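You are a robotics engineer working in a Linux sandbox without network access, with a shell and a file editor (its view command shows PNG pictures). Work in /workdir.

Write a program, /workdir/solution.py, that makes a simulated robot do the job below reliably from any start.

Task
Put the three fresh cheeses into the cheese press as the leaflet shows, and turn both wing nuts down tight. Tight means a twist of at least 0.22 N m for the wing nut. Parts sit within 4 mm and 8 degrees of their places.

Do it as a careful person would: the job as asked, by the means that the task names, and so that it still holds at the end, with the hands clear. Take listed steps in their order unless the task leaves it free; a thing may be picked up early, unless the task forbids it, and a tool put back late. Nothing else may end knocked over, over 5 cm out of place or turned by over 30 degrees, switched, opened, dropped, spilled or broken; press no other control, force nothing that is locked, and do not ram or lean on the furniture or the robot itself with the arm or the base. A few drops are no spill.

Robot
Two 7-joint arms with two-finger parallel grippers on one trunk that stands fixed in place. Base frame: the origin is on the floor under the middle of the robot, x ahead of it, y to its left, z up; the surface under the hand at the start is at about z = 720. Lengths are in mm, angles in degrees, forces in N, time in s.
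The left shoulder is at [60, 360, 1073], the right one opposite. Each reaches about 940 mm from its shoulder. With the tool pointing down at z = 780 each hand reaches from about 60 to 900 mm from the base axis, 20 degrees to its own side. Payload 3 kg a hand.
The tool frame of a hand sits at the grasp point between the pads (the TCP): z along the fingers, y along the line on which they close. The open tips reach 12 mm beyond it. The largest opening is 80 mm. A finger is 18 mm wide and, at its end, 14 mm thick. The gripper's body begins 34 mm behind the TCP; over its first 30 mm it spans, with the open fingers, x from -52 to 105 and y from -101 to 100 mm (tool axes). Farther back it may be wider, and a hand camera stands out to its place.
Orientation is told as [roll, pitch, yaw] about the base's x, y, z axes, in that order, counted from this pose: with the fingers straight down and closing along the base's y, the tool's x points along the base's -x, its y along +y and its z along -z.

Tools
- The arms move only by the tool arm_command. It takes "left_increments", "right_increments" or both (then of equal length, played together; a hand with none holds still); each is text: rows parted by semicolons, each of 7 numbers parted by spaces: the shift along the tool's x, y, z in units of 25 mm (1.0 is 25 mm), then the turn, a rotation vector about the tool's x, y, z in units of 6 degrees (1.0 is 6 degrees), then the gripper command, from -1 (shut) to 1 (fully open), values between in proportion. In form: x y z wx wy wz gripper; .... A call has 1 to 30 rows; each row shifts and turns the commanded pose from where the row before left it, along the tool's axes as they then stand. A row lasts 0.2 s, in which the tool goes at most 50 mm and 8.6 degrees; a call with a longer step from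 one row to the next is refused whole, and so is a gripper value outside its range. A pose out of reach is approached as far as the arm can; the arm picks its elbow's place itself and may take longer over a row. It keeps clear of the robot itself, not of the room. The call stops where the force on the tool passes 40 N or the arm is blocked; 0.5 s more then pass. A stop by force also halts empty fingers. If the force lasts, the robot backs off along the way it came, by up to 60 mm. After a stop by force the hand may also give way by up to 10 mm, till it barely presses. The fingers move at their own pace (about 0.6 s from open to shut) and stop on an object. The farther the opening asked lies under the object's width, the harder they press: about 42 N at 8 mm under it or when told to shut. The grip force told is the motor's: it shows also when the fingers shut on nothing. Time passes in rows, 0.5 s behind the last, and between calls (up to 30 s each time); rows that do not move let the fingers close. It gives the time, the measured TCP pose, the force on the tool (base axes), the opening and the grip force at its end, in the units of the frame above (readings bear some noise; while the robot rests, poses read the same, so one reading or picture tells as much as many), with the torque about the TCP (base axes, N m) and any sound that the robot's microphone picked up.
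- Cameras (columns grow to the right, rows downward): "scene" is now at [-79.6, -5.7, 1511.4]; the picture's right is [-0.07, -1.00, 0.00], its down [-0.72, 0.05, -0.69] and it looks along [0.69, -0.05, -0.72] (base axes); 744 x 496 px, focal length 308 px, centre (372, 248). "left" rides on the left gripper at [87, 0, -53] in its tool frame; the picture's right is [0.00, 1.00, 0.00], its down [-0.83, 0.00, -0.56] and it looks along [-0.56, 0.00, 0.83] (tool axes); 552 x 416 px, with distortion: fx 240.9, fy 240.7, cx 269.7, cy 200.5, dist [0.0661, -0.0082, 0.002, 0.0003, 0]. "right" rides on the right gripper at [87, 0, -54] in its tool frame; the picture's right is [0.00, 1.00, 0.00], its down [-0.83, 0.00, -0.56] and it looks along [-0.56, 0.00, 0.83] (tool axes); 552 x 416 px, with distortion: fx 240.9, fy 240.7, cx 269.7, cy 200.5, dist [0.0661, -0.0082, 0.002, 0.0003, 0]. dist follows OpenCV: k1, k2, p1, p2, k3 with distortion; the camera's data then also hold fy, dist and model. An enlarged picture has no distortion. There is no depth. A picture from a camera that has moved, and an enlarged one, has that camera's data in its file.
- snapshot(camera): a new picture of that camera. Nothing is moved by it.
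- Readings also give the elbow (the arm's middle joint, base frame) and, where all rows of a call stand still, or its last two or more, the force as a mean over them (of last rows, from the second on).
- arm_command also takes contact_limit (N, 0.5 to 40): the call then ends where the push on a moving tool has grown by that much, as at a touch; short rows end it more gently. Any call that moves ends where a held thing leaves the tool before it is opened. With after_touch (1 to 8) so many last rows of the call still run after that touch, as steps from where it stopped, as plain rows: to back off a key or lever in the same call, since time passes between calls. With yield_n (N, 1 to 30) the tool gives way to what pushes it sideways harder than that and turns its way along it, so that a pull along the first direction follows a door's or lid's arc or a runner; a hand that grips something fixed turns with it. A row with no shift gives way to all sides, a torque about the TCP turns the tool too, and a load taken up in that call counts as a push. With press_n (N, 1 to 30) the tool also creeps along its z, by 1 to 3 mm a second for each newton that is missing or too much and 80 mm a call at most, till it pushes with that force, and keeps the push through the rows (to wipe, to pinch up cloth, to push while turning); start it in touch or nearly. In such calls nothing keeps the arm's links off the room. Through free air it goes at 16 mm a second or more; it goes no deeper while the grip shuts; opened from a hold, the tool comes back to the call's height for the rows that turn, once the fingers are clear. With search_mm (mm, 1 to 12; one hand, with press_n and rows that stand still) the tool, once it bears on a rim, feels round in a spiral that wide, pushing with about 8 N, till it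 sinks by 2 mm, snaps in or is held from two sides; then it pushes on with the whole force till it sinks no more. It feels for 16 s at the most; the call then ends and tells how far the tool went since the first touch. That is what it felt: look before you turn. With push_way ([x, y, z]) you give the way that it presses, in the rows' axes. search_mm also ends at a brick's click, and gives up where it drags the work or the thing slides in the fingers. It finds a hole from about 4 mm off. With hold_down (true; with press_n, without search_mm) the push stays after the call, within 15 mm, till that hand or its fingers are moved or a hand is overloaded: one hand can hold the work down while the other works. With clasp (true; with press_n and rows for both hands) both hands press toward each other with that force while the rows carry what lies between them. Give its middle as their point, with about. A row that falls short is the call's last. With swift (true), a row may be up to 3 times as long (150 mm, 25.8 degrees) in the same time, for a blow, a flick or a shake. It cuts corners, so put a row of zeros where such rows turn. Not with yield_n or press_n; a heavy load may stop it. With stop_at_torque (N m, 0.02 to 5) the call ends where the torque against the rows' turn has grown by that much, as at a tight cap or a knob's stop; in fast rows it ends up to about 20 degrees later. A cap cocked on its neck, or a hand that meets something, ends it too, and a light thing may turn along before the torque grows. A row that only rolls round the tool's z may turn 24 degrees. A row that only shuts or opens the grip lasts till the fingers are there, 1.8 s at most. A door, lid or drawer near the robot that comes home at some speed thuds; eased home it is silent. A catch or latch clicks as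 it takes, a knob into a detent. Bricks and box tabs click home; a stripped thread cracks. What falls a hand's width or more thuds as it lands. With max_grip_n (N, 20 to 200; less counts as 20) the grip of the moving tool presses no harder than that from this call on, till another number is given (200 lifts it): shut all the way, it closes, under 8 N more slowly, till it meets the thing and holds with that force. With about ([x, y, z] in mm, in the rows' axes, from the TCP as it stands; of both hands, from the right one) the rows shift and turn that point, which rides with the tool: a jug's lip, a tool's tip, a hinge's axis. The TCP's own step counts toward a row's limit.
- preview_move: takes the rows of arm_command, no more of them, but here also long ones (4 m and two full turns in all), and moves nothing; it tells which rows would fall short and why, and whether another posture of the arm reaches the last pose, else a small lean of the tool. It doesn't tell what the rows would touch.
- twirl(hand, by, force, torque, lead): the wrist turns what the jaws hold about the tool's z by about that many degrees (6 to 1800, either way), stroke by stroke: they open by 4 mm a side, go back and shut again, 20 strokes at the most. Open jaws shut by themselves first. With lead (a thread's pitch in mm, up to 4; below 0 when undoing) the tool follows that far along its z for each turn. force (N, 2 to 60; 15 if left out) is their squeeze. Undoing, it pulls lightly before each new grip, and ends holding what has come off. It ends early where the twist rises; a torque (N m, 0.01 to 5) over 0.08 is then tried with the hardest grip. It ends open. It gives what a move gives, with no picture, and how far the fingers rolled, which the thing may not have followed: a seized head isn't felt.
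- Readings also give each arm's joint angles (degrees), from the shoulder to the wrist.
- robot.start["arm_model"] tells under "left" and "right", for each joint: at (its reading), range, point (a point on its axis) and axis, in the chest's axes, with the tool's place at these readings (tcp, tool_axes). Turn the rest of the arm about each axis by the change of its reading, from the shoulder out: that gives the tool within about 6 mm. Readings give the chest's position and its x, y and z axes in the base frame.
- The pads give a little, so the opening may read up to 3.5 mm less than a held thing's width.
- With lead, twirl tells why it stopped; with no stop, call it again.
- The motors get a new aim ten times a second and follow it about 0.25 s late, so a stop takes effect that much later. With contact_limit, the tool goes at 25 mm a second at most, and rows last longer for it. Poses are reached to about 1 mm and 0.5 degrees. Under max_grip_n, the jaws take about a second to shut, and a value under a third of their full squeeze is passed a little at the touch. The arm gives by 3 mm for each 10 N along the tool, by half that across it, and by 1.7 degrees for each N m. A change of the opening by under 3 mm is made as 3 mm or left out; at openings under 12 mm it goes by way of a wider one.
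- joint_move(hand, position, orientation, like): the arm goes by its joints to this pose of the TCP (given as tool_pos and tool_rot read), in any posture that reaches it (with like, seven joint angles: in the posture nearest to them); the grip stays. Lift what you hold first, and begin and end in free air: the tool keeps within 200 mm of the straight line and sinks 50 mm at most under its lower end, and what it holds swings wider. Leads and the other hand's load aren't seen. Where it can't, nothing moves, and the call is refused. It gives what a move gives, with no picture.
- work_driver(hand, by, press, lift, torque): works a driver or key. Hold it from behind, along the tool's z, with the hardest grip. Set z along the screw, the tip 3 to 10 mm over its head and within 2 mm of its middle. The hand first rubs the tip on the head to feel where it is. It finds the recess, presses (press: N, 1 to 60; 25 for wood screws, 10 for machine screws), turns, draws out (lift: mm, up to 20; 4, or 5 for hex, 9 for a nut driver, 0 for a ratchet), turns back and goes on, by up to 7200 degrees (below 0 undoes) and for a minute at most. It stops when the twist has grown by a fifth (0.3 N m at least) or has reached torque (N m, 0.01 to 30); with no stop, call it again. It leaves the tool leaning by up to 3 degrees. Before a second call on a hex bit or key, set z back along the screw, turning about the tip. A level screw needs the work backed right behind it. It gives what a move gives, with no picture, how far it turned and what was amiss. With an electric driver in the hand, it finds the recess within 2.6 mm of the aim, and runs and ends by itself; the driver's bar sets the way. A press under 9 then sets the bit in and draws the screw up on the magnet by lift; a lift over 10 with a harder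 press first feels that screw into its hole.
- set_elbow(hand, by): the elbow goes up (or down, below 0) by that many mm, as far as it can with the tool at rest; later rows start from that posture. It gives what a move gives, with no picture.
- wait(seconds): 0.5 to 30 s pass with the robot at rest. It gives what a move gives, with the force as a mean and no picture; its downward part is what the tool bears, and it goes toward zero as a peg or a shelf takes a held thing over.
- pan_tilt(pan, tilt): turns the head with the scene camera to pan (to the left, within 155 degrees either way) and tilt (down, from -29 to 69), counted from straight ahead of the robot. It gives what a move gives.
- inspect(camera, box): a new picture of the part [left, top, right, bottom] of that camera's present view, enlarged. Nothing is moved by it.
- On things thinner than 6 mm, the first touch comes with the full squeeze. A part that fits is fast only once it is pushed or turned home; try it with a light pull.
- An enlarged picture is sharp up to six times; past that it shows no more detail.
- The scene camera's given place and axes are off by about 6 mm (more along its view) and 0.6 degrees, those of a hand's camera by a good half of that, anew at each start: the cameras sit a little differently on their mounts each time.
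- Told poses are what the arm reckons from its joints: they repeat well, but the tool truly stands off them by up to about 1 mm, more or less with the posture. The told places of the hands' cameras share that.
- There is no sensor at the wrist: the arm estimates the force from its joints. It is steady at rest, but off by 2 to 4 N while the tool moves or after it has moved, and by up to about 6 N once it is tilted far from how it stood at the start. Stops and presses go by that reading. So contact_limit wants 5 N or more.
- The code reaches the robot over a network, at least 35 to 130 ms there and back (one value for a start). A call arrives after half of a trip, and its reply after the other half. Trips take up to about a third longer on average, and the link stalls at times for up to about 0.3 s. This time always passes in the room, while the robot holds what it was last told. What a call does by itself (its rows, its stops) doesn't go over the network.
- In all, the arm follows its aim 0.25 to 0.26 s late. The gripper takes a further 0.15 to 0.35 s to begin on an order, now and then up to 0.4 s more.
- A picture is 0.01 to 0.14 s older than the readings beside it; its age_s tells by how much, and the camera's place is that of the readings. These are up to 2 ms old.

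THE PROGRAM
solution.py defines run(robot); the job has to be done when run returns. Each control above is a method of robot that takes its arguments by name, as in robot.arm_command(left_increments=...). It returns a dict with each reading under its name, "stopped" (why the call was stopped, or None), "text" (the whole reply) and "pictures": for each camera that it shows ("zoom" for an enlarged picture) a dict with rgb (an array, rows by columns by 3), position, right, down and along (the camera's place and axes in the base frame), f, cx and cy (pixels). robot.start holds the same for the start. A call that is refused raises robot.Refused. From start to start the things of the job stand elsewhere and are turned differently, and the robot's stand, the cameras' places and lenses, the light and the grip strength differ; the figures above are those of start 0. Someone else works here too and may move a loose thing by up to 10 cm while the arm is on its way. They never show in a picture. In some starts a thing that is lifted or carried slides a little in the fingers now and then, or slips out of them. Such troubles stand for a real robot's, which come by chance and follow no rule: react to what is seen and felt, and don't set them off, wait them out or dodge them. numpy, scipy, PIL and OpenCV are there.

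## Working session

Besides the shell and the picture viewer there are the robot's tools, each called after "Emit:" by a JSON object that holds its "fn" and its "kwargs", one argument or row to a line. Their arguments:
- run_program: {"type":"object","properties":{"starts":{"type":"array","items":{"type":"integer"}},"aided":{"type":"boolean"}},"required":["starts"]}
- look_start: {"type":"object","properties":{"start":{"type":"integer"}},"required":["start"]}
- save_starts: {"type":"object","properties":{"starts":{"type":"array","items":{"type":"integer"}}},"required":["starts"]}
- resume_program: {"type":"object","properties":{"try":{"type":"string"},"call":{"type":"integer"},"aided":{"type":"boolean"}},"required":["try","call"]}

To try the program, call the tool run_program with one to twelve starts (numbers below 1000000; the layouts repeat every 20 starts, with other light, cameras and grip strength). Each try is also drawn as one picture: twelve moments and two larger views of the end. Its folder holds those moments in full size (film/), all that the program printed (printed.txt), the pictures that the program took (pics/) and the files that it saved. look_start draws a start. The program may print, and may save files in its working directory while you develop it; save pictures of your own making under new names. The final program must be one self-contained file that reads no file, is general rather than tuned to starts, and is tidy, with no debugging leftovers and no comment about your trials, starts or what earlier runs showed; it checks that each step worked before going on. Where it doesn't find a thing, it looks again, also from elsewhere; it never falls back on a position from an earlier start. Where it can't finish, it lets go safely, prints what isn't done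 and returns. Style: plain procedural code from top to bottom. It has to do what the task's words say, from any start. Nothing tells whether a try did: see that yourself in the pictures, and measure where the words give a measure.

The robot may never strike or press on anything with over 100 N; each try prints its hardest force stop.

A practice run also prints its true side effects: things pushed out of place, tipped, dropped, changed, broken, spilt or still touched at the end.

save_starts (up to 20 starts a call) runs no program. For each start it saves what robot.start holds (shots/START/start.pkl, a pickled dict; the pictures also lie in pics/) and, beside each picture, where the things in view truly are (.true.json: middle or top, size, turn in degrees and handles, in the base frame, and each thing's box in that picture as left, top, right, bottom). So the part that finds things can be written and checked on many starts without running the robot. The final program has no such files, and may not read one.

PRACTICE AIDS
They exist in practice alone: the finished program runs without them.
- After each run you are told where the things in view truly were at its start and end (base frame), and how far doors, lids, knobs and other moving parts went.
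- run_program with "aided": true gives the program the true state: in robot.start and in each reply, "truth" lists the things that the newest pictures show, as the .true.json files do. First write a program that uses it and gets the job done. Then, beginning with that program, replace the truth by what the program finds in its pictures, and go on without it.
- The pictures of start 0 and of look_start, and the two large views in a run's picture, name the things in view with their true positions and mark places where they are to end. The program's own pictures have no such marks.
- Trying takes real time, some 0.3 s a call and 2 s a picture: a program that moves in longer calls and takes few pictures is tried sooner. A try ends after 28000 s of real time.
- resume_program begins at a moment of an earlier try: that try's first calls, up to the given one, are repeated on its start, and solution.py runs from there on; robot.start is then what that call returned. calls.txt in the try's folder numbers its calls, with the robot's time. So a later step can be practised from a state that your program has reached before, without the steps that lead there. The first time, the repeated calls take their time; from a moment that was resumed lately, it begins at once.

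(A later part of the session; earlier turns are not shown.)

View /workdir/start0/pics/000_scene.png

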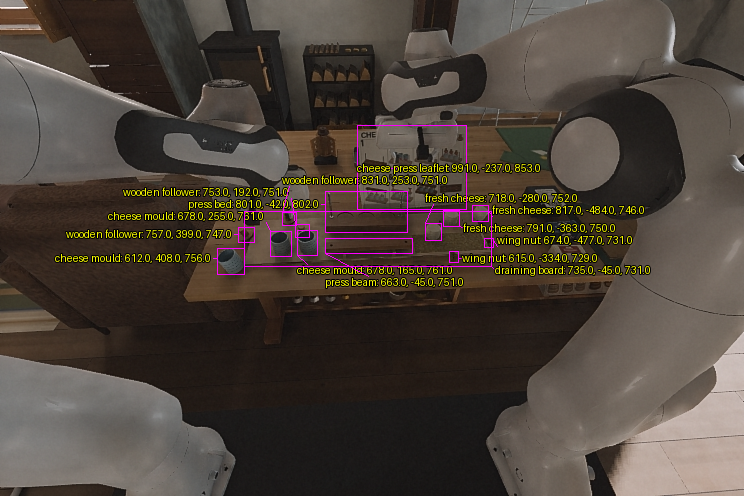

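Emit:
{"fn": "run_program", "kwargs": {
  "starts": [21],
  "aided": true
}}

```text
start 21: the program ran to its end; ended at 1521 s after 909 calls; force stops 0; side effects: none; picture: runs/030_start21/film.png
truly, at the start (base frame, mm): press bed middle [779.0, 90.0, 802.0], turned -92.0 degrees; cheese mould middle [649.0, 306.0, 761.0], turned -76.0 degrees; fresh cheese middle [631.0, -122.0, 752.0], turned 80.0 degrees; wooden follower middle [743.0, 356.0, 751.0], turned -35.0 degrees; cheese mould middle [605.0, 475.0, 756.0], turned 87.0 degrees; fresh cheese middle [663.0, -193.0, 752.0], turned -92.0 degrees; wooden follower middle [838.0, 380.0, 751.0], turned 0.0 degrees; cheese mould middle [750.0, 481.0, 761.0], turned -75.0 degrees; fresh cheese middle [583.0, -246.0, 745.0], turned 116.0 degrees; wooden follower middle [657.0, 388.0, 751.0], turned 79.0 degrees; press beam middle [657.0, 95.0, 751.0], turned -92.0 degrees; wing nut middle [843.0, -176.0, 729.0], turned 83.0 degrees; wing nut middle [796.0, -307.0, 739.0], turned 77.0 degrees; draining board middle [729.0, 92.0, 731.0], turned -92.0 degrees
truly, at the end (base frame, mm): press bed middle [776.0, 94.0, 802.0], turned -94.0 degrees; cheese mould middle [777.0, 93.0, 787.0], turned -80.0 degrees; wooden follower middle [780.0, 171.0, 821.0], turned -69.0 degrees; cheese mould middle [780.0, 171.0, 787.0], turned -17.0 degrees; wooden follower middle [777.0, 93.0, 821.0], turned -97.0 degrees; cheese mould middle [771.0, 15.0, 787.0], turned -88.0 degrees; wooden follower middle [772.0, 16.0, 821.0], turned 79.0 degrees; press beam middle [776.0, 94.0, 851.0], turned -93.0 degrees; wing nut middle [768.0, -34.0, 870.0], turned -113.0 degrees; wing nut middle [784.0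, 221.0, 871.0], turned 131.0 degrees; wrapped cheese middle [595.0, -620.0, 740.0], turned -94.0 degrees; pasta box middle [690.0, -640.0, 750.0], turned -87.0 degrees
put the middle follower in: the follower has slipped out of the left hand
start the left nut: the nut has slipped out of the left hand
The press is filled and both nuts are tight.
```

View /workdir/runs/030_start21/film.png

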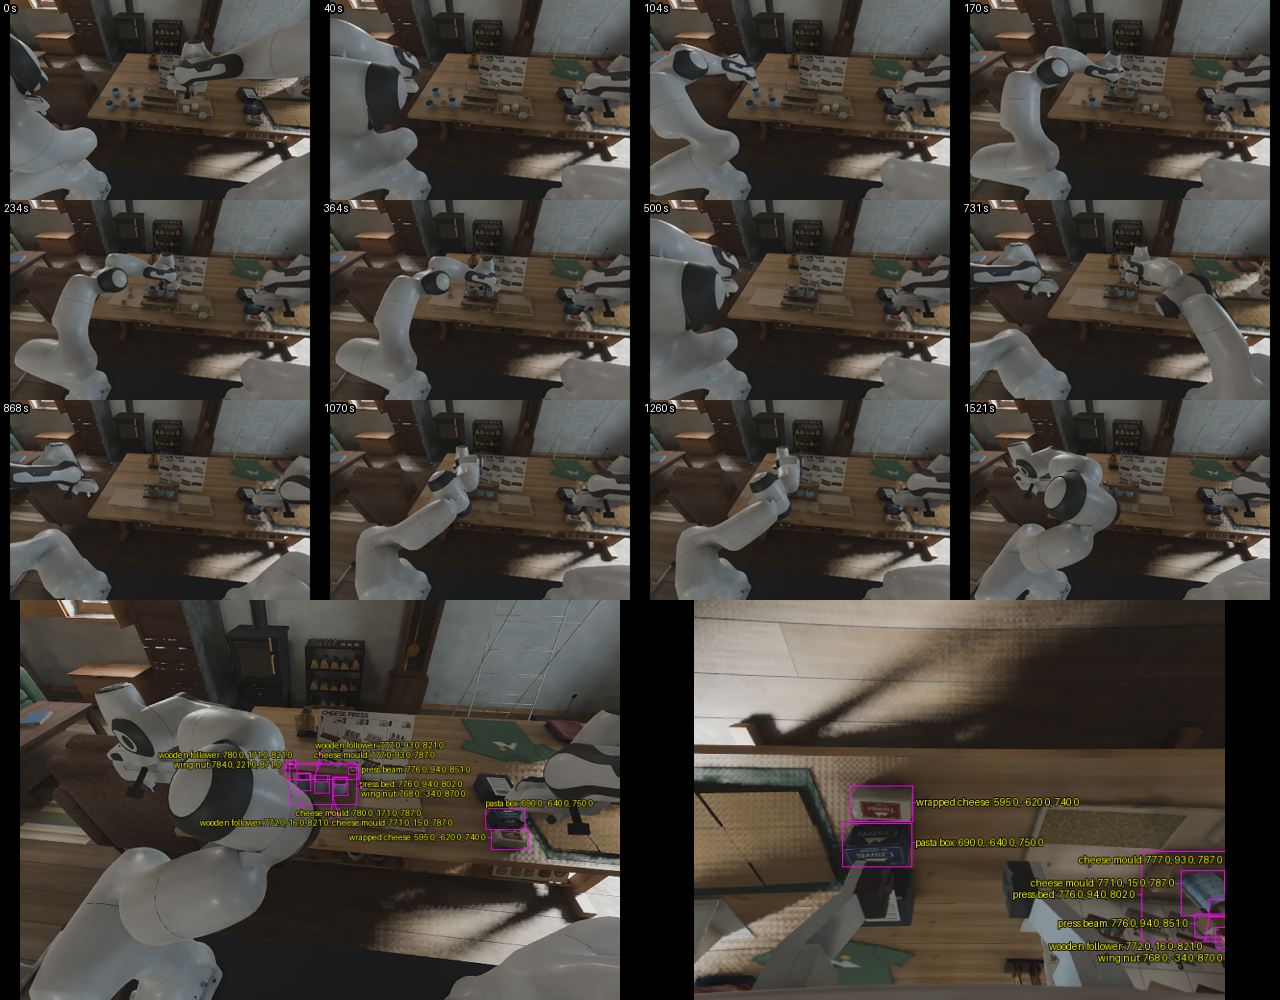

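```bash
cd /workdir/runs/030_start21; ls; wc notes.txt; cut -c1-170 notes.txt | head -150
```

```text
calls.txt
draw_bed_near__63.pkl
film
film.png
log.pkl
notes.txt
pics
printed.txt
put_in_beam_371.pkl
put_in_cheese_-78.0_152.pkl
put_in_cheese_0.0_219.pkl
put_in_cheese_78.0_184.pkl
put_in_follower_-78.0_250.pkl
put_in_follower_0.0_304.pkl
put_in_follower_0.0_340.pkl
put_in_follower_78.0_277.pkl
put_in_mould_-78.0_63.pkl
put_in_mould_0.0_120.pkl
put_in_mould_78.0_93.pkl
recover__320.pkl
recover__655.pkl
solution.py
start_nut_-128.0_434.pkl
start_nut_128.0_568.pkl
start_nut_128.0_678.pkl
tighten__756.pkl
  280  4052 20805 notes.txt
  39.3 find_press ERR [ -0.2  -0.4 -56. ] tilt 0.0/0 beam ERR [-0.3 -0.2 -0. ] tilt 0.0/0 beyond -2
  73.4 survey missing []
  73.4 SAVE draw_bed_near__63 call 63
  73.4 real 152
  73.4 SAVE put_in_mould_-78.0_63 call 63
  73.4 real 152
  98.0 choose ['mould'] left mould at [750. 480. 730.] hold [ 0.  0. 52.] 12 w 60 sw -7,-10 roll -1 cpu 25
 103.5 examine mould #23 0.86 d [-0.7  0.7  0.9] [0.1 0.  0. ] ERR [-0.3 -0.1  0.9] tilt 0.0/0
 111.9 grip 59.7 26.4
 113.7 fit_load #24 0.86 d [-0.5 -0.6 -0. ] [-0.1  0.1  0. ] ERR [-1.2 -0.1  0.9] tilt 0.1/0
 120.1 fit_load #25 0.89 d [-0.1 -0.  -0.4] [-0.  0.  0.] ERR [-1.3 -0.4  0.8] tilt 0.4/0
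 120.1 fit_base bed 0.73 d [-0.5  0.4 -0. ] [-0. -0.  0.] ERR [ -0.7   0.1 -56. ] tilt 0.0/0
 123.7 fit_load #26 0.89 d [0.1 0.3 0.1] [-0. -0.  0.] ERR [-0.5 -0.2  0.3] tilt 0.2/0
 123.7 fit_base bed 0.74 d [ 0.2  0.1 -0. ] [-0.  0.  0.] ERR [ -0.5   0.2 -56. ] tilt 0.0/0
 127.2 line_up sw -9,-8 roll 24
 129.4 fit_load #27 0.87 d [ 0.2 -0.4  0. ] [-0. -0.  0.] ERR [-0.5  0.3  0.7] tilt 0.1/0
 134.0 sits_right True ERR [-0.6  1.3  0. ] tilt 0.0/0
 134.0 SAVE put_in_mould_78.0_93 call 93
 134.0 real 263
 134.0 choose ['mould'] left mould at [611. 475. 726.] hold [ 0.  0. 52.] 12 w 60 sw 6,-2 roll -1 cpu 27
 141.0 examine mould #29 0.90 d [-0.6  0.3  0.2] [-0.1 -0.  -0. ] ERR [-0.7  0.3  0.5] tilt 11.9/12
 152.3 grip 59.3 25.9
 154.1 fit_load #30 0.81 d [-0.4 -0.4  0.2] [-0.   0.3 -0. ] ERR [-0.7 -0.3  0.7] tilt 11.8/12
 160.1 fit_load #31 0.83 d [-1.7  0.4 -0.1] [-0.1  0.  -0. ] ERR [-2.4  1.   0.3] tilt 0.5/0
 160.1 fit_base bed 0.69 d [-2.5  0.8 -0. ] [-0.  0. -0.] ERR [ -3.   1. -56.] tilt 0.0/0
 163.6 line_up sw 8,-9 roll -77
 165.6 fit_load #32 0.82 d [-0.5 -0.1 -0.1] [-0.1  0.2 -0. ] ERR [-2.   0.4  0.8] tilt 0.5/0
 170.1 sits_right True ERR [-1.8  0.9 -0. ] tilt 0.0/0
 170.1 SAVE put_in_mould_0.0_120 call 120
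 170.1 real 339
 170.1 choose ['mould'] left mould at [647. 305. 730.] hold [ 0.  0. 52.] 180 w 60 sw -0,0 roll 5 cpu 29
 177.0 examine mould #34 0.86 d [1.2 0.2 0.4] [-0.  -0.1  0. ] ERR [-0.6 -0.5  0.8] tilt 0.1/0
 187.8 grip 59.3 25.8
 189.6 fit_load #35 0.86 d [-0.  -0.5 -0.4] [ 0.3 -0.3  0. ] ERR [-1.  -0.4  0.2] tilt 0.0/0
 193.8 fit_load #36 0.85 d [0.1 0.3 0.3] [0. 0. 0.] ERR [-0.4  0.   1. ] tilt 0.2/0
 193.8 fit_base bed 0.72 d [ 2.7 -0.8 -0. ] [-0. -0.  0.] ERR [ -0.3   0.1 -56. ] tilt 0.0/0
 197.2 fit_load #37 0.86 d [-0.2 -0.1  0. ] [-0.  0.  0.] ERR [-0.4  0.2  0.2] tilt 0.3/0
 197.2 fit_base bed 0.73 d [-0.2 -0.2 -0. ] [-0. -0.  0.] ERR [ -0.5  -0.1 -56. ] tilt 0.0/0
 200.8 line_up sw -0,0 roll 18
 202.8 fit_load #38 0.84 d [-0.   0.4  0.1] [-0.  -0.1  0. ] ERR [-1.4  0.2  1. ] tilt 0.1/0
 207.2 sits_right True ERR [-1.5 -0.1 -0. ] tilt 0.0/0
 207.2 SAVE put_in_cheese_-78.0_152 call 152
 207.2 real 411
 207.2 choose ['cheese'] left cheese at [ 633. -125.  734.] hold [ 0.  0. 37.] 12 w 51 sw -14,-7 roll 9 cpu 33
 215.1 examine cheese #40 0.76 d [-3.1  2.6 -1.2] [2.4 3.9 0.1] ERR [-1.   0.1  0.7] tilt 0.1/0
 226.2 grip 50.3 5.2
 228.0 fit_load #41 0.66 d [-0.8 -0.4  0.3] [-0.2 -0.3 -0. ] ERR [-0.9  0.   1.1] tilt 0.4/0
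 231.8 fit_load #42 0.67 d [ 0.   0.7 -0.3] [ 0.2  0.2 -0. ] ERR [-0.5  0.3  0.7] tilt 0.2/0
 231.8 fit_base mould 0.68 d [ 0.4 -1.2  0. ] [0. 0. 0.] ERR [-0.2  0.   0. ] tilt 0.0/0
 235.2 fit_load #43 0.67 d [ 0.4 -0.5  0.1] [-0.1 -0.1 -0. ] ERR [-0.6  0.   0.1] tilt 0.2/0
 235.2 fit_base mould 0.70 d [-0.2  0.   0. ] [0. 0. 0.] ERR [-0.4  0.   0. ] tilt 0.0/0
 238.7 line_up sw -9,-8 roll 24
 242.1 fit_load #44 0.60 d [ 0.1 -0.2 -0.3] [-0.1 -0.2  0. ] ERR [ 0.  -0.3  0.4] tilt 0.4/0
 246.8 sits_right True ERR [-0.4  0.   0. ] tilt 0.0/0
 246.8 SAVE put_in_cheese_78.0_184 call 184
 246.8 real 491
 246.8 choose ['cheese'] left cheese at [ 587. -247.  727.] hold [ 0.  0. 37.] 180 w 51 sw -1,-15 roll -2 cpu 36
 253.6 examine cheese #46 0.78 d [-1.2  0.7 -1. ] [0.  0.1 0. ] ERR [-2.3 -0.   0.3] tilt 15.1/15
 269.7 grip 49.9 3.2
 271.5 fit_load #47 0.72 d [-2.   0.3  0. ] [0.2 0.6 0. ] ERR [-1.3  0.3  0.4] tilt 14.5/14
 276.2 fit_load #48 0.71 d [ 0.1  0.3 -0.7] [-0.   0.2 -0. ] ERR [-1.4 -0.7  0.1] tilt 0.1/0
 276.2 fit_base mould 0.77 d [ 0.5 -1.   0. ] [0. 0. 0.] ERR [-1.3 -0.1 -0. ] tilt 0.0/0
 279.6 fit_load #49 0.72 d [ 0.  -0.4  0.4] [0.1 0.  0. ] ERR [-1.7 -0.7  0.8] tilt 0.1/0
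 279.6 fit_base mould 0.74 d [ 0.2 -0.1  0. ] [ 0.  0. -0.] ERR [-1.  -0.2 -0. ] tilt 0.0/0
 283.1 line_up sw -0,-1 roll -32
 286.6 fit_load #50 0.61 d [-0.2  0.3 -0.2] [-0.2 -0.  -0. ] ERR [-1.3  0.1  0.8] tilt 0.1/0
 291.0 sits_right True ERR [-2.   0.8 -0. ] tilt 0.0/0
 291.0 SAVE put_in_cheese_0.0_219 call 219
 291.0 real 589
 291.0 choose ['cheese'] left cheese at [ 668. -201.  735.] hold [ 0.  0. 37.] 180 w 51 sw -12,-11 roll -3 cpu 37
 297.1 examine cheese #52 0.77 d [-7.4  7.6 -2.1] [12.1 11.3  1.2] ERR [-2.3 -0.4  0.6] tilt 0.1/0
 297.1 choose ['cheese'] left cheese at [ 661. -193.  733.] hold [ 0.  0. 37.] 12 w 51 sw -8,-9 roll 44 cpu 39
 302.0 examine cheese #53 0.75 d [ 1.2 -0.1  0.1] [ 0.  0. -0.] ERR [-1.1 -0.5  0.7] tilt 0.1/0
 313.3 grip 50.3 5.6
 315.2 fit_load #54 0.69 d [ 0.4 -0.1 -0.2] [ 0.  -0.1 -0. ] ERR [-1.1  0.2  1.1] tilt 0.1/0
 319.0 fit_load #55 0.69 d [-0.8 -0.4  0.2] [ 0.  -0.1 -0. ] ERR [-0.8 -0.5  1.1] tilt 0.5/0
 319.0 fit_base mould 0.65 d [ 0.9 -0.4  0. ] [0. 0. 0.] ERR [-0.7 -0.5 -0. ] tilt 0.0/0
 322.4 line_up sw -9,-8 roll 19
 325.8 fit_load #56 0.63 d [ 0.3 -0.2 -0.2] [-0.1  0.  -0. ] ERR [-1.1 -0.3  0.7] tilt 0.3/0
 330.3 sits_right True ERR [ 0.3  0.5 -0. ] tilt 0.0/0
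 330.3 SAVE put_in_follower_-78.0_250 call 250
 330.3 real 671
 330.3 choose ['follower'] left follower at [655. 388. 730.] hold [ 0.  0. 35.] 12 w 24 sw -9,-7 roll -7 cpu 41
 337.2 examine follower #58 0.81 d [1.2 0.3 0.9] [ 0.1 -0.3 -0. ] ERR [-0.4  0.3  0.5] tilt 0.1/0
 348.2 grip 23.0 25.5
 350.0 fit_load #59 0.82 d [-0.5 -0.3  0.5] [-0.3  0.3  0. ] ERR [-0.6  0.6  0.8] tilt 0.4/0
 354.3 fit_load #60 0.79 d [-0.5 -0.9 -0.7] [-0.   0.2  0. ] ERR [-1.  -0.1  0.3] tilt 0.4/0
 354.3 fit_base mould 0.78 d [-0.2 -0.1  0. ] [0. 0. 0.] ERR [-0.6 -0.1  0. ] tilt 0.0/0
 357.7 line_up sw -8,-9 roll 24
 360.9 fit_load #61 0.66 d [-0.1  0.3  0.3] [0.1 0.2 0. ] ERR [-1.3 -0.   0.8] tilt 0.4/1
 365.4 sits_right True ERR [-1.6 -1.1  0. ] tilt 0.0/0
 365.4 SAVE put_in_follower_78.0_277 call 277
 365.4 real 750
 365.4 choose ['follower'] left follower at [741. 355. 730.] hold [ 0.  0. 35.] 180 w 24 sw -0,0 roll 15 cpu 43
 372.0 examine follower #63 0.82 d [1.5 0.5 0.8] [-0.1 -0.4  0. ] ERR [-0.4 -0.3  0.6] tilt 0.1/0
 383.1 grip 23.4 26.0
 384.9 fit_load #64 0.83 d [ 0.2 -0.7  0.1] [ 0.1  0.2 -0. ] ERR [-0.4 -0.5  0.6] tilt 0.6/0
 388.8 fit_load #65 0.82 d [-0.3  0.3  0.3] [-0.2 -0.1 -0. ] ERR [-0.6 -0.1  0.6] tilt 0.6/1
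 388.8 fit_base mould 0.82 d [ 0.6 -0.2  0. ] [0. 0. 0.] ERR [-0.4 -0.5 -0. ] tilt 0.0/0
 392.2 line_up sw 0,0 roll -2
 395.2 fit_load #66 0.64 d [ 0.2 -0.9 -0.3] [-0.3 -0.4  0. ] ERR [-0.4 -0.4  0.4] tilt 0.7/0
 399.9 sits_right True ERR [-0.4  0.5 -0. ] tilt 0.0/0
 399.9 SAVE put_in_follower_0.0_304 call 304
 399.9 real 811
 399.9 choose ['follower'] left follower at [836. 379. 730.] hold [ 0.  0. 35.] 12 w 24 sw -0,-12 roll 44 cpu 44
 405.7 examine follower #68 0.76 d [1.9 1.  0.7] [ 0.5  0.  -0. ] ERR [0.3 0.2 0.5] tilt 0.1/0
 416.5 grip 23.0 26.4
 418.3 fit_load #69 0.78 d [-0.1  0.5  0.5] [ 0.2  0.1 -0. ] ERR [-0.5  0.8  0.6] tilt 0.2/0
 421.1   STOP arm_command stopped in row 10 (left hand): the held thing left the tool; the commanded pose is now the measured one
 421.1 PRINT put the middle follower in: the follower has slipped out of the left hand
 421.1 SAVE recover__320 call 320
 421.1 real 853
 445.3 find_bed_again d [-1.  -0.2 -0. ] [0.  0.  0.5] ERR [ -1.5  -0.3 -56. ] tilt 0.0/0 beyond -2
 454.8 find_again follower missing []
 454.8 SAVE put_in_follower_0.0_340 call 340
 454.8 real 914
 454.8 choose ['follower'] left follower at [818. 299. 729.] hold [ 0.  0. 35.] 180 w 24 sw 0,0 roll 74 cpu 47
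 464.3 examine follower #75 0.77 d [2.6 0.9 1.7] [-0.1 -0.2 -0. ] ERR [0.4 0.6 0.6] tilt 0.1/0
 474.8 grip 23.0 26.5
 476.6 fit_load #76 0.82 d [-0.2  0.3 -0.2] [-0.   0.1 -0. ] ERR [0.4 0.8 0. ] tilt 0.3/0
 481.0 fit_load #77 0.83 d [-1.2 -0.3 -0. ] [-0.1  0.2  0. ] ERR [-0.3  0.1  0.1] tilt 0.1/0
 481.0 fit_base mould 0.84 d [0.8 0.4 0. ] [-0.  0.  0.] ERR [-0.8 -0.4 -0. ] tilt 0.0/0
 483.7 fit_load #78 0.86 d [ 0.1 -0.   0.2] [-0.1 -0.1 -0. ] ERR [-0.6 -0.2  0.4] tilt 0.0/0
 483.7 fit_base mould 0.79 d [ 0.4 -0.2  0. ] [0. 0. 0.] ERR [-0.5 -0.6 -0. ] tilt 0.0/0
 487.1 line_up sw 0,-0 roll 19
 490.3 fit_load #79 0.70 d [-0.2  0.1 -0.2] [-0.   0.1 -0. ] ERR [-1.1 -0.1  0.4] tilt 0.1/0
 495.1 sits_right True ERR [-0.5  0.4 -0. ] tilt 0.0/0
 495.1 SAVE put_in_beam_371 call 371
 495.1 real 998
 495.1 choose ['beam'] none
 500.0 choose ['beam slanted'] right beam at [657.  95. 742.] hold [ -2. -47.  14.] 16 w 34 sw -1,-16 roll 8 cpu 47
 506.9 examine beam #81 0.61 d [-0.  -0.7 -0. ] [-0.  0. -0.] ERR [-0.3 -0.9 -0. ] tilt 0.0/0
 517.7 grip 34.7 26.3
 519.5 fit_load #82 0.75 d [-0.3  0.7 -0.6] [-0.4 -0.6 -0.3] ERR [ 0.6 -1.4 -0.9] tilt 0.8/0
 522.9 fit_load #84 0.74 d [-0.8  0.3  1.1] [ 0.3 -0.2  0.2] ERR [-0.4 -1.1  0.3] tilt 0.3/1
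 526.4 line_up sw -0,-15 roll 5
 536.9 choose ['beam'] left beam at [567.  77. 720.] hold [ 0. 47. 14.] 180 w 32 sw -0,-0 roll -22 cpu 48
 543.4 examine beam #86 0.55 d [-0.9  0.4  0. ] [-0.   0.  -0.2] ERR [-1.1 -0.2 -0. ] tilt 0.0/0
 554.5 grip 32.0 25.9
 556.3 fit_load #87 0.82 d [-0.7  0.2  0.7] [0.1 0.1 0.4] ERR [-1.2 -0.3  0.2] tilt 0.1/0
 559.5 fit_rods 0.85 d [-0.2  0.9  1.1] [-0.   0.  -0.4]
 562.5 fit_load #91 0.71 d [-0.1  0.9  0.1] [-0.3 -0.  -0. ] ERR [-0.9  0.7  0.5] tilt 0.4/0
 562.5 fit_rods 0.77 d [ 0.1 -0.1  0. ] [ 0.  0. -0.]
 566.1 line_up sw 0,-0 roll -30
 570.3 fit_load #93 0.69 d [0.2 0.  1.3] [-0.2  0.1 -0. ] ERR [-0.7  0.6  2.4] tilt 0.4/0
 575.0 sits_right True ERR [-0.7  0.5  1.1] tilt 0.0/0
 575.0 SAVE start_nut_-128.0_434 call 434
 575.0 real 1123
 591.6 examine nut #96 0.78 d [ 0.4 -0.7 -7.6] [17.2  2.4  0. ] ERR [-0.7 -1.1  0.4] tilt 90.5/90
 591.6 choose ['nut tips'] none
```

```bash
cd /workdir/runs/030_start21; cut -c1-170 notes.txt | tail -n +151 | grep -v "fit_load\|SAVE"; nproc; free -g | head -2
```

```text
 591.6 choose ['nut tips', 'nut ends'] right nut at [ 831. -176.  729.] hold [ 0. 10. 15.] 115 w 40 sw -3,-24 roll 115 cpu 51
 601.5 examine nut #98 0.79 d [ 0.1 -0.1 -0. ] [-0.1 -0.   0.6] ERR [-0.5 -1.1  0.4] tilt 90.5/90
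 612.9 grip 40.6 26.2
 629.5 line_up sw -11,22 roll -52
 643.0 examine nut #102 0.80 d [ 0.5 -2.5 -0.5] [16.6  9.   0.8] ERR [-1.2 -0.9  0.1] tilt 89.9/90
 643.0 choose ['nut tips'] right nut at [565.  -2. 729.] hold [-2.  5. 14.] 67 w 40 sw 11,-20 roll -52 cpu 57
 652.7 examine nut #104 0.80 d [ 0.1 -0.6 -0. ] [ 0.1  0.1 -0.4] ERR [-1.1 -1.4  0. ] tilt 89.9/90
 663.2 grip 39.4 26.4
 674.4 line_up sw 3,-43 roll 96
 698.2 examine nut #107 0.71 d [-2.8  2.1 -2.1] [ 13.5 -21.2  71.9] ERR [-1.4 -0.1  1.6] tilt 0.9/0
 703.5 choose ['nut'] right nut at [557.  20. 722.] hold [ 0.  0. 15.] 180 w 17 sw -1,-1 roll -34 cpu 58
 710.2 examine nut #109 0.80 d [ 0.1 -1.6 -0. ] [ 0.   0.1 -0. ] ERR [-1.2 -1.7  1.6] tilt 0.8/0
 720.8 grip 16.4 25.1
 728.7 fit_rods 0.67 d [ 1.1 -1.  -0. ] [0. 0. 0.]
 732.2 line_up sw 0,0 roll 146
 735.6   STOP arm_command stopped in row 14 (right hand): the force on the tool changed by as much as was asked; the commanded pose now 
 742.3   STOP arm_command stopped in row 6 (right hand): the force on the tool changed by as much as was asked; the commanded pose now l
 742.3 catch_thread True h 5.3
 751.9 stroke right 180 False h 4.4 [773.7, -37.9, 879.8] F [1.3, 2.7, 2.5] w 16.0
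 761.6 stroke right 180 False h 3.8 [773.8, -38.8, 880.1] F [-1.1, 0.2, 1.3] w 16.0
 771.0 stroke right 180 False h 3.2 [773.9, -38.9, 879.4] F [-0.2, -2.3, 2.5] w 16.0
 780.6 stroke right 180 False h 2.5 [774.1, -38.7, 878.3] F [1.0, -0.1, 2.2] w 16.4
 790.0 stroke right 180 False h 1.9 [773.8, -39.2, 878.7] F [0.1, -2.9, 3.5] w 16.0
 799.5 stroke right 180 False h 1.3 [773.7, -38.7, 876.9] F [-1.1, -3.5, 0.0] w 16.0
 803.0 real 1602
 814.4 examine nut #113 0.80 d [-0.5 -3.1  0.2] [25.3 -7.1 -0.5] ERR [-1.2 -0.9  0.2] tilt 89.8/90
 814.4 choose ['nut tips'] none
 814.4 choose ['nut tips', 'nut ends'] right nut at [ 784. -308.  739.] hold [ 1.  6. 19.] 90 w 40 sw 9,-2 roll -61 cpu 62
 821.6 examine nut #115 0.75 d [ 0.1 -0.  -0. ] [-0.1  0.   0.6] ERR [-1.1 -0.8  0.2] tilt 89.7/90
 830.6 grip 40.6 26.0
 842.6 line_up sw 3,-3 roll 71
 855.8 examine nut #118 0.84 d [-1.5 -3.6 -0.6] [14.5 -9.4  0.6] ERR [-0.2 -0.9 -0.1] tilt 90.4/90
 867.6 choose ['nut tips'] left nut at [563. -10. 729.] hold [-2.  5. 14.] 67 w 40 sw -12,-20 roll 50 cpu 69
 874.1 examine nut #120 0.80 d [ 0.   0.7 -0. ] [ 0.1 -0.1 -0.6] ERR [-0.1 -0.1 -0.2] tilt 90.4/90
 885.2 grip 39.8 25.9
 899.9 line_up sw 17,-41 roll -93
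 915.6 examine nut #124 0.72 d [-1.  -1.6 -2. ] [ 16.6 -19.8  87.4] ERR [-0.6  0.2  1.7] tilt 1.1/0
 915.6 choose ['nut'] left nut at [559.  16. 722.] hold [ 0.  0. 15.] 180 w 17 sw -1,-1 roll -37 cpu 71
 921.1 examine nut #126 0.73 d [-0.8  0.7 -0. ] [0.2 0.1 0.8] ERR [-1.4  0.8  1.7] tilt 0.9/0
 931.6 grip 16.0 26.3
 934.8   STOP arm_command stopped in row 3 (left hand): the held thing left the tool; the commanded pose is now the measured one
 934.8 PRINT start the left nut: the nut has slipped out of the left hand
 934.8 real 1845
 959.6 find_bed_again d [1.3 2.5 0. ] [ 0.  -0.  -0.3] ERR [  0.8  -1.  -54.9] tilt 0.0/0 beyond -1
 970.7 find_again nut missing []
 970.7 real 1909
 978.7 examine nut #134 0.66 d [-1.1 -0.9  2.3] [-3.6 -1.7 -1.5] ERR [-1.4  0.6  2.5] tilt 1.7/0
 978.7 choose ['nut'] left nut at [558.  17. 723.] hold [ 0.  0. 15.] 180 w 17 sw -1,-1 roll -37 cpu 74
 983.4 examine nut #136 0.67 d [-0.1  1.2 -0. ] [0.2 0.2 0.3] ERR [-1.4  1.7  2.5] tilt 1.4/0
 994.1 grip 16.0 26.1
1004.5 fit_rods 0.60 d [-1.6  2.3  0. ] [ 0. -0.  0.]
1008.1 fit_rods 0.68 d [0.  0.2 0. ] [ 0. -0.  0.]
1008.1 line_up sw -0,0 roll 141
1010.8   STOP arm_command stopped in row 9 (left hand): the force on the tool changed by as much as was asked; the commanded pose now li
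1018.6   STOP arm_command stopped in row 1 (left hand): it sank and bears again, or is held from two sides; the commanded pose is now th
1023.0   STOP arm_command stopped in row 2 (left hand): the force on the tool changed by as much as was asked; the commanded pose now li
1023.0 catch_thread True h 5.5
1032.5 stroke left 179 False h 5.8 [785.7, 221.0, 881.7] F [4.4, -5.6, 3.9] w 16.0
1042.5 stroke left 180 False h 5.2 [785.0, 221.2, 881.6] F [3.3, -3.0, 2.8] w 16.4
1053.0 stroke left 180 False h 4.6 [785.0, 221.5, 880.4] F [3.6, -4.3, 1.8] w 16.4
1063.4 stroke left 180 False h 4.0 [784.5, 221.7, 879.6] F [1.4, -3.1, 4.1] w 16.4
1073.0 stroke left 180 False h 3.3 [784.6, 221.4, 879.8] F [3.5, -2.9, 0.2] w 16.0
1083.0 stroke left 180 False h 2.7 [784.2, 221.9, 878.9] F [-2.3, -4.9, 4.1] w 16.0
1093.9 stroke left 180 False h 2.1 [784.0, 222.3, 878.2] F [-0.7, -5.9, 0.9] w 16.4
1103.5 stroke left 180 False h 1.5 [784.0, 222.5, 877.8] F [-0.4, -1.9, 4.3] w 16.0
1107.3 real 2157
1120.2 see_on_rod 0.77 d [-1.7 -1.   0. ] [ 0.   0.  -0.8] h 1.3 ERR [-1.1 -1.4  0.4] tilt 0.0/0
1131.2 stroke right 90 False h 1.0 [771.2, -34.2, 877.1] F [-1.0, 0.7, 2.7] w 16.4
1144.5 stroke right 90 False h 0.7 [770.9, -34.2, 877.3] F [-1.2, -0.4, 2.9] w 16.4
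1158.1 see_on_rod 0.78 d [ 0.2  0.1 -0.7] [-0.   0.  -0.7] h 0.7 ERR [-0.   0.4 -0.2] tilt 0.0/0
1169.1 stroke left 90 False h 0.4 [783.6, 221.8, 876.2] F [-0.3, -2.3, -0.8] w 16.0
1182.6 stroke left 90 False h 0.1 [784.8, 222.1, 876.3] F [1.0, -3.9, 0.1] w 16.0
1196.0 see_on_rod 0.80 d [-0.5  0.1  0.1] [ 0.  -0.   0.1] h 0.8 ERR [-0.6 -1.3  0.9] tilt 0.0/0
1207.3 stroke right 90 False h 0.5 [770.8, -34.4, 877.6] F [-1.2, 0.8, 2.4] w 16.0
1220.8 stroke right 90 False h 0.2 [770.7, -34.1, 876.4] F [0.9, 0.3, 2.8] w 16.0
1234.4 see_on_rod 0.79 d [ 0.2 -0.5 -0. ] [-0.  -0.  -0.3] h 0.1 ERR [ 0.2 -0.   0.1] tilt 0.0/0
1247.1 stroke left 90 False h -0.3 [784.3, 221.2, 875.5] F [-4.5, -3.4, -1.3] w 16.0
1260.1 stroke left 90 False h -0.6 [784.4, 222.4, 874.9] F [0.7, -1.3, 0.7] w 16.4
1273.8 see_on_rod 0.78 d [-0.2 -0.  -0.5] [-0.  -0.  -0.3] h -0.3 ERR [-0.8 -1.3 -0.2] tilt 0.0/0
1285.1 stroke right 90 False h -0.6 [771.0, -34.2, 875.7] F [3.2, 1.3, 2.2] w 16.0
1298.6 stroke right 90 False h -0.9 [770.6, -34.1, 875.5] F [-0.2, 0.3, 1.1] w 16.0
1311.9 see_on_rod 0.76 d [ 0.4 -0.1 -0. ] [-0.  -0.  -0.4] h -0.6 ERR [ 0.7 -0.1 -0.5] tilt 0.0/0
1324.1 stroke left 90 False h -0.9 [784.2, 222.0, 875.9] F [-0.7, -0.5, -1.8] w 16.0
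1340.5 stroke left 90 False h -1.2 [784.3, 222.3, 874.7] F [-1.3, -0.7, -2.1] w 16.4
1354.5 see_on_rod 0.73 d [-0.3 -0.   0. ] [ 0.  -0.   0.1] h -0.9 ERR [-0.2 -0.4  0.2] tilt 0.0/0
1365.6 stroke right 90 False h -1.2 [770.5, -34.3, 874.9] F [0.0, -2.0, 0.4] w 16.0
1378.8 stroke right 90 False h -1.5 [769.1, -33.5, 874.2] F [-0.8, 2.5, 2.8] w 16.4
1392.1 see_on_rod 0.77 d [ 0.2 -0.3 -0.3] [-0.  -0.  -0.1] h -1.5 ERR [ 0.9 -0.4 -0.5] tilt 0.1/0
1403.6   STOP arm_command stopped in row 21 (left hand): the torque grew by the amount asked; the commanded pose is now the measured one
1403.6 stroke left 61 True h -1.7 [784.6, 221.6, 875.1] F [-1.8, -2.0, -0.3] w 17.2
1416.9 see_on_rod 0.73 d [-1.  -0.3  0.2] [-0.  -0.   0.4] h -1.3 ERR [-0.2 -0.6  0.7] tilt 0.0/0
1428.5   STOP arm_command stopped in row 15 (right hand): the torque grew by the amount asked; the commanded pose is now the measured on
1428.5 stroke right 43 True h -1.5 [768.9, -34.4, 874.5] F [-0.1, -1.0, 1.3] w 16.4
1442.0 see_on_rod 0.73 d [-1.  -1.   0.5] [-0.   0.  -0.1] h -1.2 ERR [-1.1 -0.4 -0.1] tilt 0.1/0
1448.7   STOP arm_command stopped in row 6 (left hand): the torque grew by the amount asked; the commanded pose is now the measured one
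1448.7 stroke left 13 True h -1.2 [784.2, 221.6, 875.4] F [-1.4, -1.0, -0.6] w 17.2
1462.1 see_on_rod 0.72 d [-0.7 -0.1 -0.2] [ 0.  -0.  -7.6] h -1.7 ERR [-0.9 -0.8  0.4] tilt 0.0/0
1471.7   STOP arm_command stopped in row 11 (right hand): the torque grew by the amount asked; the commanded pose is now the measured on
1471.7 stroke right 30 True h -1.8 [768.1, -34.8, 873.7] F [-0.7, 0.5, 2.1] w 16.8
1485.7 see_on_rod 0.75 d [-0.5  0.1 -0. ] [-0.   0.   0.1] h -1.2 ERR [-0.6 -0.3 -0.1] tilt 0.1/0
1492.5   STOP arm_command stopped in row 6 (left hand): the torque grew by the amount asked; the commanded pose is now the measured one
1492.5 stroke left 12 True h -1.2 [783.8, 221.5, 874.8] F [0.0, -0.6, -2.7] w 17.2
1506.6 see_on_rod 0.73 d [-0.8 -0.2  0. ] [ 0.   0.  -0.1] h -1.7 ERR [ 0.3 -1.   0.3] tilt 0.0/0
1513.3   STOP arm_command stopped in row 6 (right hand): the torque grew by the amount asked; the commanded pose is now the measured one
1513.3 stroke right 14 True h -1.7 [767.8, -34.8, 874.6] F [1.5, 0.2, 3.3] w 16.8
1521.4 PRINT The press is filled and both nuts are tight.
1521.4 cpu 78 calls 909 pics 154
1521.4 real 2882
2
               total        used        free      shared  buff/cache   available
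Mem:               3           0           3           0           0           3
```

```bash
cd /workdir; cp solution.py /tmp/sol_dbg.py; cat > solution.py <<'E'
import time
def run(robot):
    t=time.time()
    robot.wait(seconds=20)
    open('/tmp/par.txt','a').write('%.0f %.0f\n'%(t%10000,time.time()%10000))
    raise SystemError('timing probe')
E
rm -f /tmp/par.txt; awk '{print}' runs/030_start21/calls.txt | sed -n 93,122p | cut -c1-150
```

```text
93 134.1 s inspect
94 135.7 s preview_move
95 137.3 s arm_command
96 141.0 s arm_command
97 141.1 s inspect
98 142.5 s arm_command
99 143.3 s arm_command
100 144.1 s arm_command
101 144.9 s arm_command
102 145.8 s arm_command
103 148.8 s arm_command
104 150.9 s arm_command
105 152.3 s wait
106 154.1 s arm_command
107 154.2 s inspect
108 154.4 s preview_move
109 160.1 s arm_command
110 160.2 s inspect
111 161.2 s arm_command
112 162.0 s arm_command
113 162.8 s arm_command
114 163.6 s arm_command
115 165.6 s arm_command
116 165.7 s inspect
117 167.2 s arm_command
118 168.2 s wait
119 170.1 s arm_command
120 170.1 s inspect
121 171.2 s preview_move
122 172.8 s arm_command
```

```bash
cd /workdir; sed -i '/raise SystemError/d' solution.py; cat solution.py
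```

```text
import time
def run(robot):
    t=time.time()
    robot.wait(seconds=20)
    open('/tmp/par.txt','a').write('%.0f %.0f\n'%(t%10000,time.time()%10000))
```

Emit:
{"fn": "run_program", "kwargs": {
  "starts": [21,22,23,24,101,102],
  "aided": true
}}

```text
start 21: the program ran to its end; ended at 21 s after 1 calls; force stops 0; side effects: none; picture: runs/031_start21/film.png
truly, at the start (base frame, mm): press bed middle [779.0, 90.0, 802.0], turned -92.0 degrees; cheese mould middle [649.0, 306.0, 761.0], turned -76.0 degrees; fresh cheese middle [631.0, -122.0, 752.0], turned 80.0 degrees; wooden follower middle [743.0, 356.0, 751.0], turned -35.0 degrees; cheese mould middle [605.0, 475.0, 756.0], turned 87.0 degrees; fresh cheese middle [663.0, -193.0, 752.0], turned -92.0 degrees; wooden follower middle [838.0, 380.0, 751.0], turned 0.0 degrees; cheese mould middle [750.0, 481.0, 761.0], turned -75.0 degrees; fresh cheese middle [583.0, -246.0, 745.0], turned 116.0 degrees; wooden follower middle [657.0, 388.0, 751.0], turned 79.0 degrees; press beam middle [657.0, 95.0, 751.0], turned -92.0 degrees; wing nut middle [843.0, -176.0, 729.0], turned 83.0 degrees; wing nut middle [796.0, -307.0, 739.0], turned 77.0 degrees; draining board middle [729.0, 92.0, 731.0], turned -92.0 degrees
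truly, at the end (base frame, mm): press bed middle [779.0, 90.0, 802.0], turned -92.0 degrees; cheese mould middle [649.0, 306.0, 761.0], turned -76.0 degrees; fresh cheese middle [631.0, -122.0, 752.0], turned 80.0 degrees; wooden follower middle [743.0, 356.0, 751.0], turned -35.0 degrees; cheese mould middle [605.0, 475.0, 756.0], turned 87.0 degrees; fresh cheese middle [663.0, -193.0, 752.0], turned -92.0 degrees; wooden follower middle [838.0, 380.0, 751.0], turned 0.0 degrees; cheese mould middle [750.0, 481.0, 761.0], turned -75.0 degrees; fresh cheese middle [583.0, -246.0, 745.0], turned 116.0 degrees; wooden follower middle [657.0, 388.0, 751.0], turned 79.0 degrees; press beam middle [657.0, 95.0, 751.0], turned -92.0 degrees; wing nut middle [843.0, -176.0, 729.0], turned 83.0 degrees; wing nut middle [796.0, -307.0, 739.0], turned 77.0 degrees; draining board middle [729.0, 92.0, 731.0], turned -92.0 degrees

start 22: the program ran to its end; ended at 21 s after 1 calls; force stops 0; side effects: none; picture: runs/031_start22/film.png
truly, at the start (base frame, mm): press bed middle [769.0, -72.0, 802.0], turned -88.0 degrees; cheese mould middle [669.0, 162.0, 761.0], turned 19.0 degrees; fresh cheese middle [629.0, -332.0, 752.0], turned -170.0 degrees; wooden follower middle [774.0, 121.0, 751.0], turned -3.0 degrees; cheese mould middle [840.0, 321.0, 757.0], turned 6.0 degrees; fresh cheese middle [722.0, -363.0, 752.0], turned -86.0 degrees; wooden follower middle [645.0, 378.0, 741.0], turned 26.0 degrees; cheese mould middle [671.0, 259.0, 761.0], turned 164.0 degrees; fresh cheese middle [797.0, -290.0, 750.0], turned 97.0 degrees; wooden follower middle [777.0, 242.0, 751.0], turned -14.0 degrees; press beam middle [647.0, -76.0,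 751.0], turned -88.0 degrees; wing nut middle [822.0, -394.0, 739.0], turned 162.0 degrees; wing nut middle [825.0, -467.0, 739.0], turned -120.0 degrees; draining board middle [719.0, -74.0, 731.0], turned -88.0 degrees
truly, at the end (base frame, mm): press bed middle [769.0, -72.0, 802.0], turned -88.0 degrees; cheese mould middle [669.0, 162.0, 761.0], turned 19.0 degrees; fresh cheese middle [629.0, -332.0, 752.0], turned -170.0 degrees; wooden follower middle [774.0, 121.0, 751.0], turned -3.0 degrees; cheese mould middle [840.0, 321.0, 757.0], turned 6.0 degrees; fresh cheese middle [722.0, -363.0, 752.0], turned -86.0 degrees; wooden follower middle [645.0, 378.0, 741.0], turned 26.0 degrees; cheese mould middle [671.0, 259.0, 761.0], turned 164.0 degrees; fresh cheese middle [797.0, -290.0, 750.0], turned 97.0 degrees; wooden follower middle [777.0, 242.0, 751.0], turned -14.0 degrees; press beam middle [647.0, -76.0, 751.0], turned -88.0 degrees; wing nut middle [822.0, -394.0, 739.0], turned 162.0 degrees; wing nut middle [825.0, -467.0, 739.0], turned -120.0 degrees; draining board middle [719.0, -74.0, 731.0], turned -88.0 degrees

start 23: the program ran to its end; ended at 21 s after 1 calls; force stops 0; side effects: none; picture: runs/031_start23/film.png
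truly, at the start (base frame, mm): press bed middle [754.0, 44.0, 802.0], turned -90.0 degrees; cheese mould middle [680.0, 249.0, 761.0], turned 92.0 degrees; fresh cheese middle [583.0, -173.0, 747.0], turned -98.0 degrees; wooden follower middle [825.0, 262.0, 749.0], turned 115.0 degrees; cheese mould middle [648.0, 343.0, 761.0], turned -90.0 degrees; fresh cheese middle [719.0, -164.0, 750.0], turned -61.0 degrees; wooden follower middle [840.0, 364.0, 746.0], turned 159.0 degrees; cheese mould middle [574.0, 440.0, 757.0], turned 48.0 degrees; fresh cheese middle [654.0, -357.0, 752.0], turned 58.0 degrees; wooden follower middle [582.0, 246.0, 749.0], turned 84.0 degrees; press beam middle [632.0, 43.0, 751.0], turned -90.0 degrees; wing nut middle [802.0, -165.0, 739.0], turned 125.0 degrees; wing nut middle [832.0, -350.0, 729.0], turned -102.0 degrees; draining board middle [704.0, 43.0, 731.0], turned -90.0 degrees
truly, at the end (base frame, mm): press bed middle [754.0, 44.0, 802.0], turned -90.0 degrees; cheese mould middle [680.0, 249.0, 761.0], turned 92.0 degrees; fresh cheese middle [583.0, -173.0, 747.0], turned -98.0 degrees; wooden follower middle [825.0, 262.0, 749.0], turned 115.0 degrees; cheese mould middle [648.0, 343.0, 761.0], turned -90.0 degrees; fresh cheese middle [719.0, -164.0, 750.0], turned -61.0 degrees; wooden follower middle [840.0, 364.0, 746.0], turned 159.0 degrees; cheese mould middle [574.0, 440.0, 757.0], turned 48.0 degrees; fresh cheese middle [654.0, -357.0, 752.0], turned 58.0 degrees; wooden follower middle [582.0, 246.0, 749.0], turned 84.0 degrees; press beam middle [632.0, 43.0, 751.0], turned -90.0 degrees; wing nut middle [802.0, -165.0, 739.0], turned 125.0 degrees; wing nut middle [832.0, -350.0, 729.0], turned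 -102.0 degrees; draining board middle [704.0, 43.0, 731.0], turned -90.0 degrees

start 24: the program ran to its end; ended at 21 s after 1 calls; force stops 0; side effects: none; picture: runs/031_start24/film.png
truly, at the start (base frame, mm): press bed middle [820.0, -90.0, 802.0], turned -90.0 degrees; cheese mould middle [699.0, 136.0, 761.0], turned -179.0 degrees; fresh cheese middle [700.0, -286.0, 752.0], turned 36.0 degrees; wooden follower middle [638.0, 38.0, 746.0], turned -2.0 degrees; cheese mould middle [795.0, 159.0, 761.0], turned 125.0 degrees; fresh cheese middle [798.0, -530.0, 746.0], turned -32.0 degrees; wooden follower middle [901.0, 153.0, 747.0], turned -51.0 degrees; cheese mould middle [745.0, 359.0, 756.0], turned 12.0 degrees; fresh cheese middle [712.0, -369.0, 752.0], turned 22.0 degrees; wooden follower middle [832.0, 345.0, 748.0], turned 34.0 degrees; press beam middle [698.0, -90.0, 751.0], turned -90.0 degrees; wing nut middle [636.0, -504.0, 729.0], turned 95.0 degrees; wing nut middle [783.0, -363.0, 739.0], turned 16.0 degrees; draining board middle [770.0, -90.0, 731.0], turned -90.0 degrees
truly, at the end (base frame, mm): press bed middle [820.0, -90.0, 802.0], turned -90.0 degrees; cheese mould middle [699.0, 136.0, 761.0], turned -179.0 degrees; fresh cheese middle [700.0, -286.0, 752.0], turned 36.0 degrees; wooden follower middle [638.0, 38.0, 746.0], turned -2.0 degrees; cheese mould middle [795.0, 159.0, 761.0], turned 125.0 degrees; fresh cheese middle [798.0, -530.0, 746.0], turned -32.0 degrees; wooden follower middle [901.0, 153.0, 747.0], turned -51.0 degrees; cheese mould middle [745.0, 359.0, 756.0], turned 12.0 degrees; fresh cheese middle [712.0, -369.0, 752.0], turned 22.0 degrees; wooden follower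 middle [832.0, 345.0, 748.0], turned 34.0 degrees; press beam middle [698.0, -90.0, 751.0], turned -90.0 degrees; wing nut middle [636.0, -504.0, 729.0], turned 95.0 degrees; wing nut middle [783.0, -363.0, 739.0], turned 16.0 degrees; draining board middle [770.0, -90.0, 731.0], turned -90.0 degrees

start 101: the program ran to its end; ended at 21 s after 1 calls; force stops 0; side effects: none; picture: runs/031_start101/film.png
truly, at the start (base frame, mm): press bed middle [779.0, 90.0, 802.0], turned -92.0 degrees; cheese mould middle [649.0, 306.0, 761.0], turned -76.0 degrees; fresh cheese middle [631.0, -122.0, 752.0], turned 80.0 degrees; wooden follower middle [743.0, 356.0, 751.0], turned -35.0 degrees; cheese mould middle [605.0, 475.0, 756.0], turned 87.0 degrees; fresh cheese middle [663.0, -193.0, 752.0], turned -92.0 degrees; wooden follower middle [838.0, 380.0, 751.0], turned 0.0 degrees; cheese mould middle [750.0, 481.0, 761.0], turned -75.0 degrees; fresh cheese middle [583.0, -246.0, 745.0], turned 116.0 degrees; wooden follower middle [657.0, 388.0, 751.0], turned 79.0 degrees; press beam middle [657.0, 95.0, 751.0], turned -92.0 degrees; wing nut middle [843.0, -176.0, 729.0], turned 83.0 degrees; wing nut middle [796.0, -307.0, 739.0], turned 77.0 degrees; draining board middle [729.0, 92.0, 731.0], turned -92.0 degrees
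truly, at the end (base frame, mm): press bed middle [779.0, 90.0, 802.0], turned -92.0 degrees; cheese mould middle [649.0, 306.0, 761.0], turned -76.0 degrees; fresh cheese middle [631.0, -122.0, 752.0], turned 80.0 degrees; wooden follower middle [743.0, 356.0, 751.0], turned -35.0 degrees; cheese mould middle [605.0, 475.0, 756.0], turned 87.0 degrees; fresh cheese middle [663.0, -193.0, 752.0], turned -92.0 degrees; wooden follower middle [838.0, 380.0, 751.0], turned 0.0 degrees; cheese mould middle [750.0, 481.0, 761.0], turned -75.0 degrees; fresh cheese middle [583.0, -246.0, 745.0], turned 116.0 degrees; wooden follower middle [657.0, 388.0, 751.0], turned 79.0 degrees; press beam middle [657.0, 95.0, 751.0], turned -92.0 degrees; wing nut middle [843.0, -176.0, 729.0], turned 83.0 degrees; wing nut middle [796.0, -307.0, 739.0], turned 77.0 degrees; draining board middle [729.0, 92.0, 731.0], turned -92.0 degrees

start 102: the program ran to its end; ended at 21 s after 1 calls; force stops 0; side effects: none; picture: runs/031_start102/film.png
truly, at the start (base frame, mm): press bed middle [769.0, -72.0, 802.0], turned -88.0 degrees; cheese mould middle [669.0, 162.0, 761.0], turned 19.0 degrees; fresh cheese middle [629.0, -332.0, 752.0], turned -170.0 degrees; wooden follower middle [774.0, 121.0, 751.0], turned -3.0 degrees; cheese mould middle [840.0, 321.0, 757.0], turned 6.0 degrees; fresh cheese middle [722.0, -363.0, 752.0], turned -86.0 degrees; wooden follower middle [645.0, 378.0, 741.0], turned 26.0 degrees; cheese mould middle [671.0, 259.0, 761.0], turned 164.0 degrees; fresh cheese middle [797.0, -290.0, 750.0], turned 97.0 degrees; wooden follower middle [777.0, 242.0, 751.0], turned -14.0 degrees; press beam middle [647.0, -76.0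, 751.0], turned -88.0 degrees; wing nut middle [825.0, -467.0, 739.0], turned -120.0 degrees; draining board middle [719.0, -74.0, 731.0], turned -88.0 degrees
truly, at the end (base frame, mm): press bed middle [769.0, -72.0, 802.0], turned -88.0 degrees; cheese mould middle [669.0, 162.0, 761.0], turned 19.0 degrees; fresh cheese middle [629.0, -332.0, 752.0], turned -170.0 degrees; wooden follower middle [774.0, 121.0, 751.0], turned -3.0 degrees; cheese mould middle [840.0, 321.0, 757.0], turned 6.0 degrees; fresh cheese middle [722.0, -363.0, 752.0], turned -86.0 degrees; wooden follower middle [645.0, 378.0, 741.0], turned 26.0 degrees; cheese mould middle [671.0, 259.0, 761.0], turned 164.0 degrees; fresh cheese middle [797.0, -290.0, 750.0], turned 97.0 degrees; wooden follower middle [777.0, 242.0, 751.0], turned -14.0 degrees; press beam middle [647.0, -76.0, 751.0], turned -88.0 degrees; wing nut middle [825.0, -467.0, 739.0], turned -120.0 degrees; draining board middle [719.0, -74.0, 731.0], turned -88.0 degrees
```

```bash
cat /tmp/par.txt; cp /tmp/sol_dbg.py /workdir/solution.py
```

```text
9120 9135
9122 9136
9120 9137
9121 9140
9158 9172
9163 9177
```

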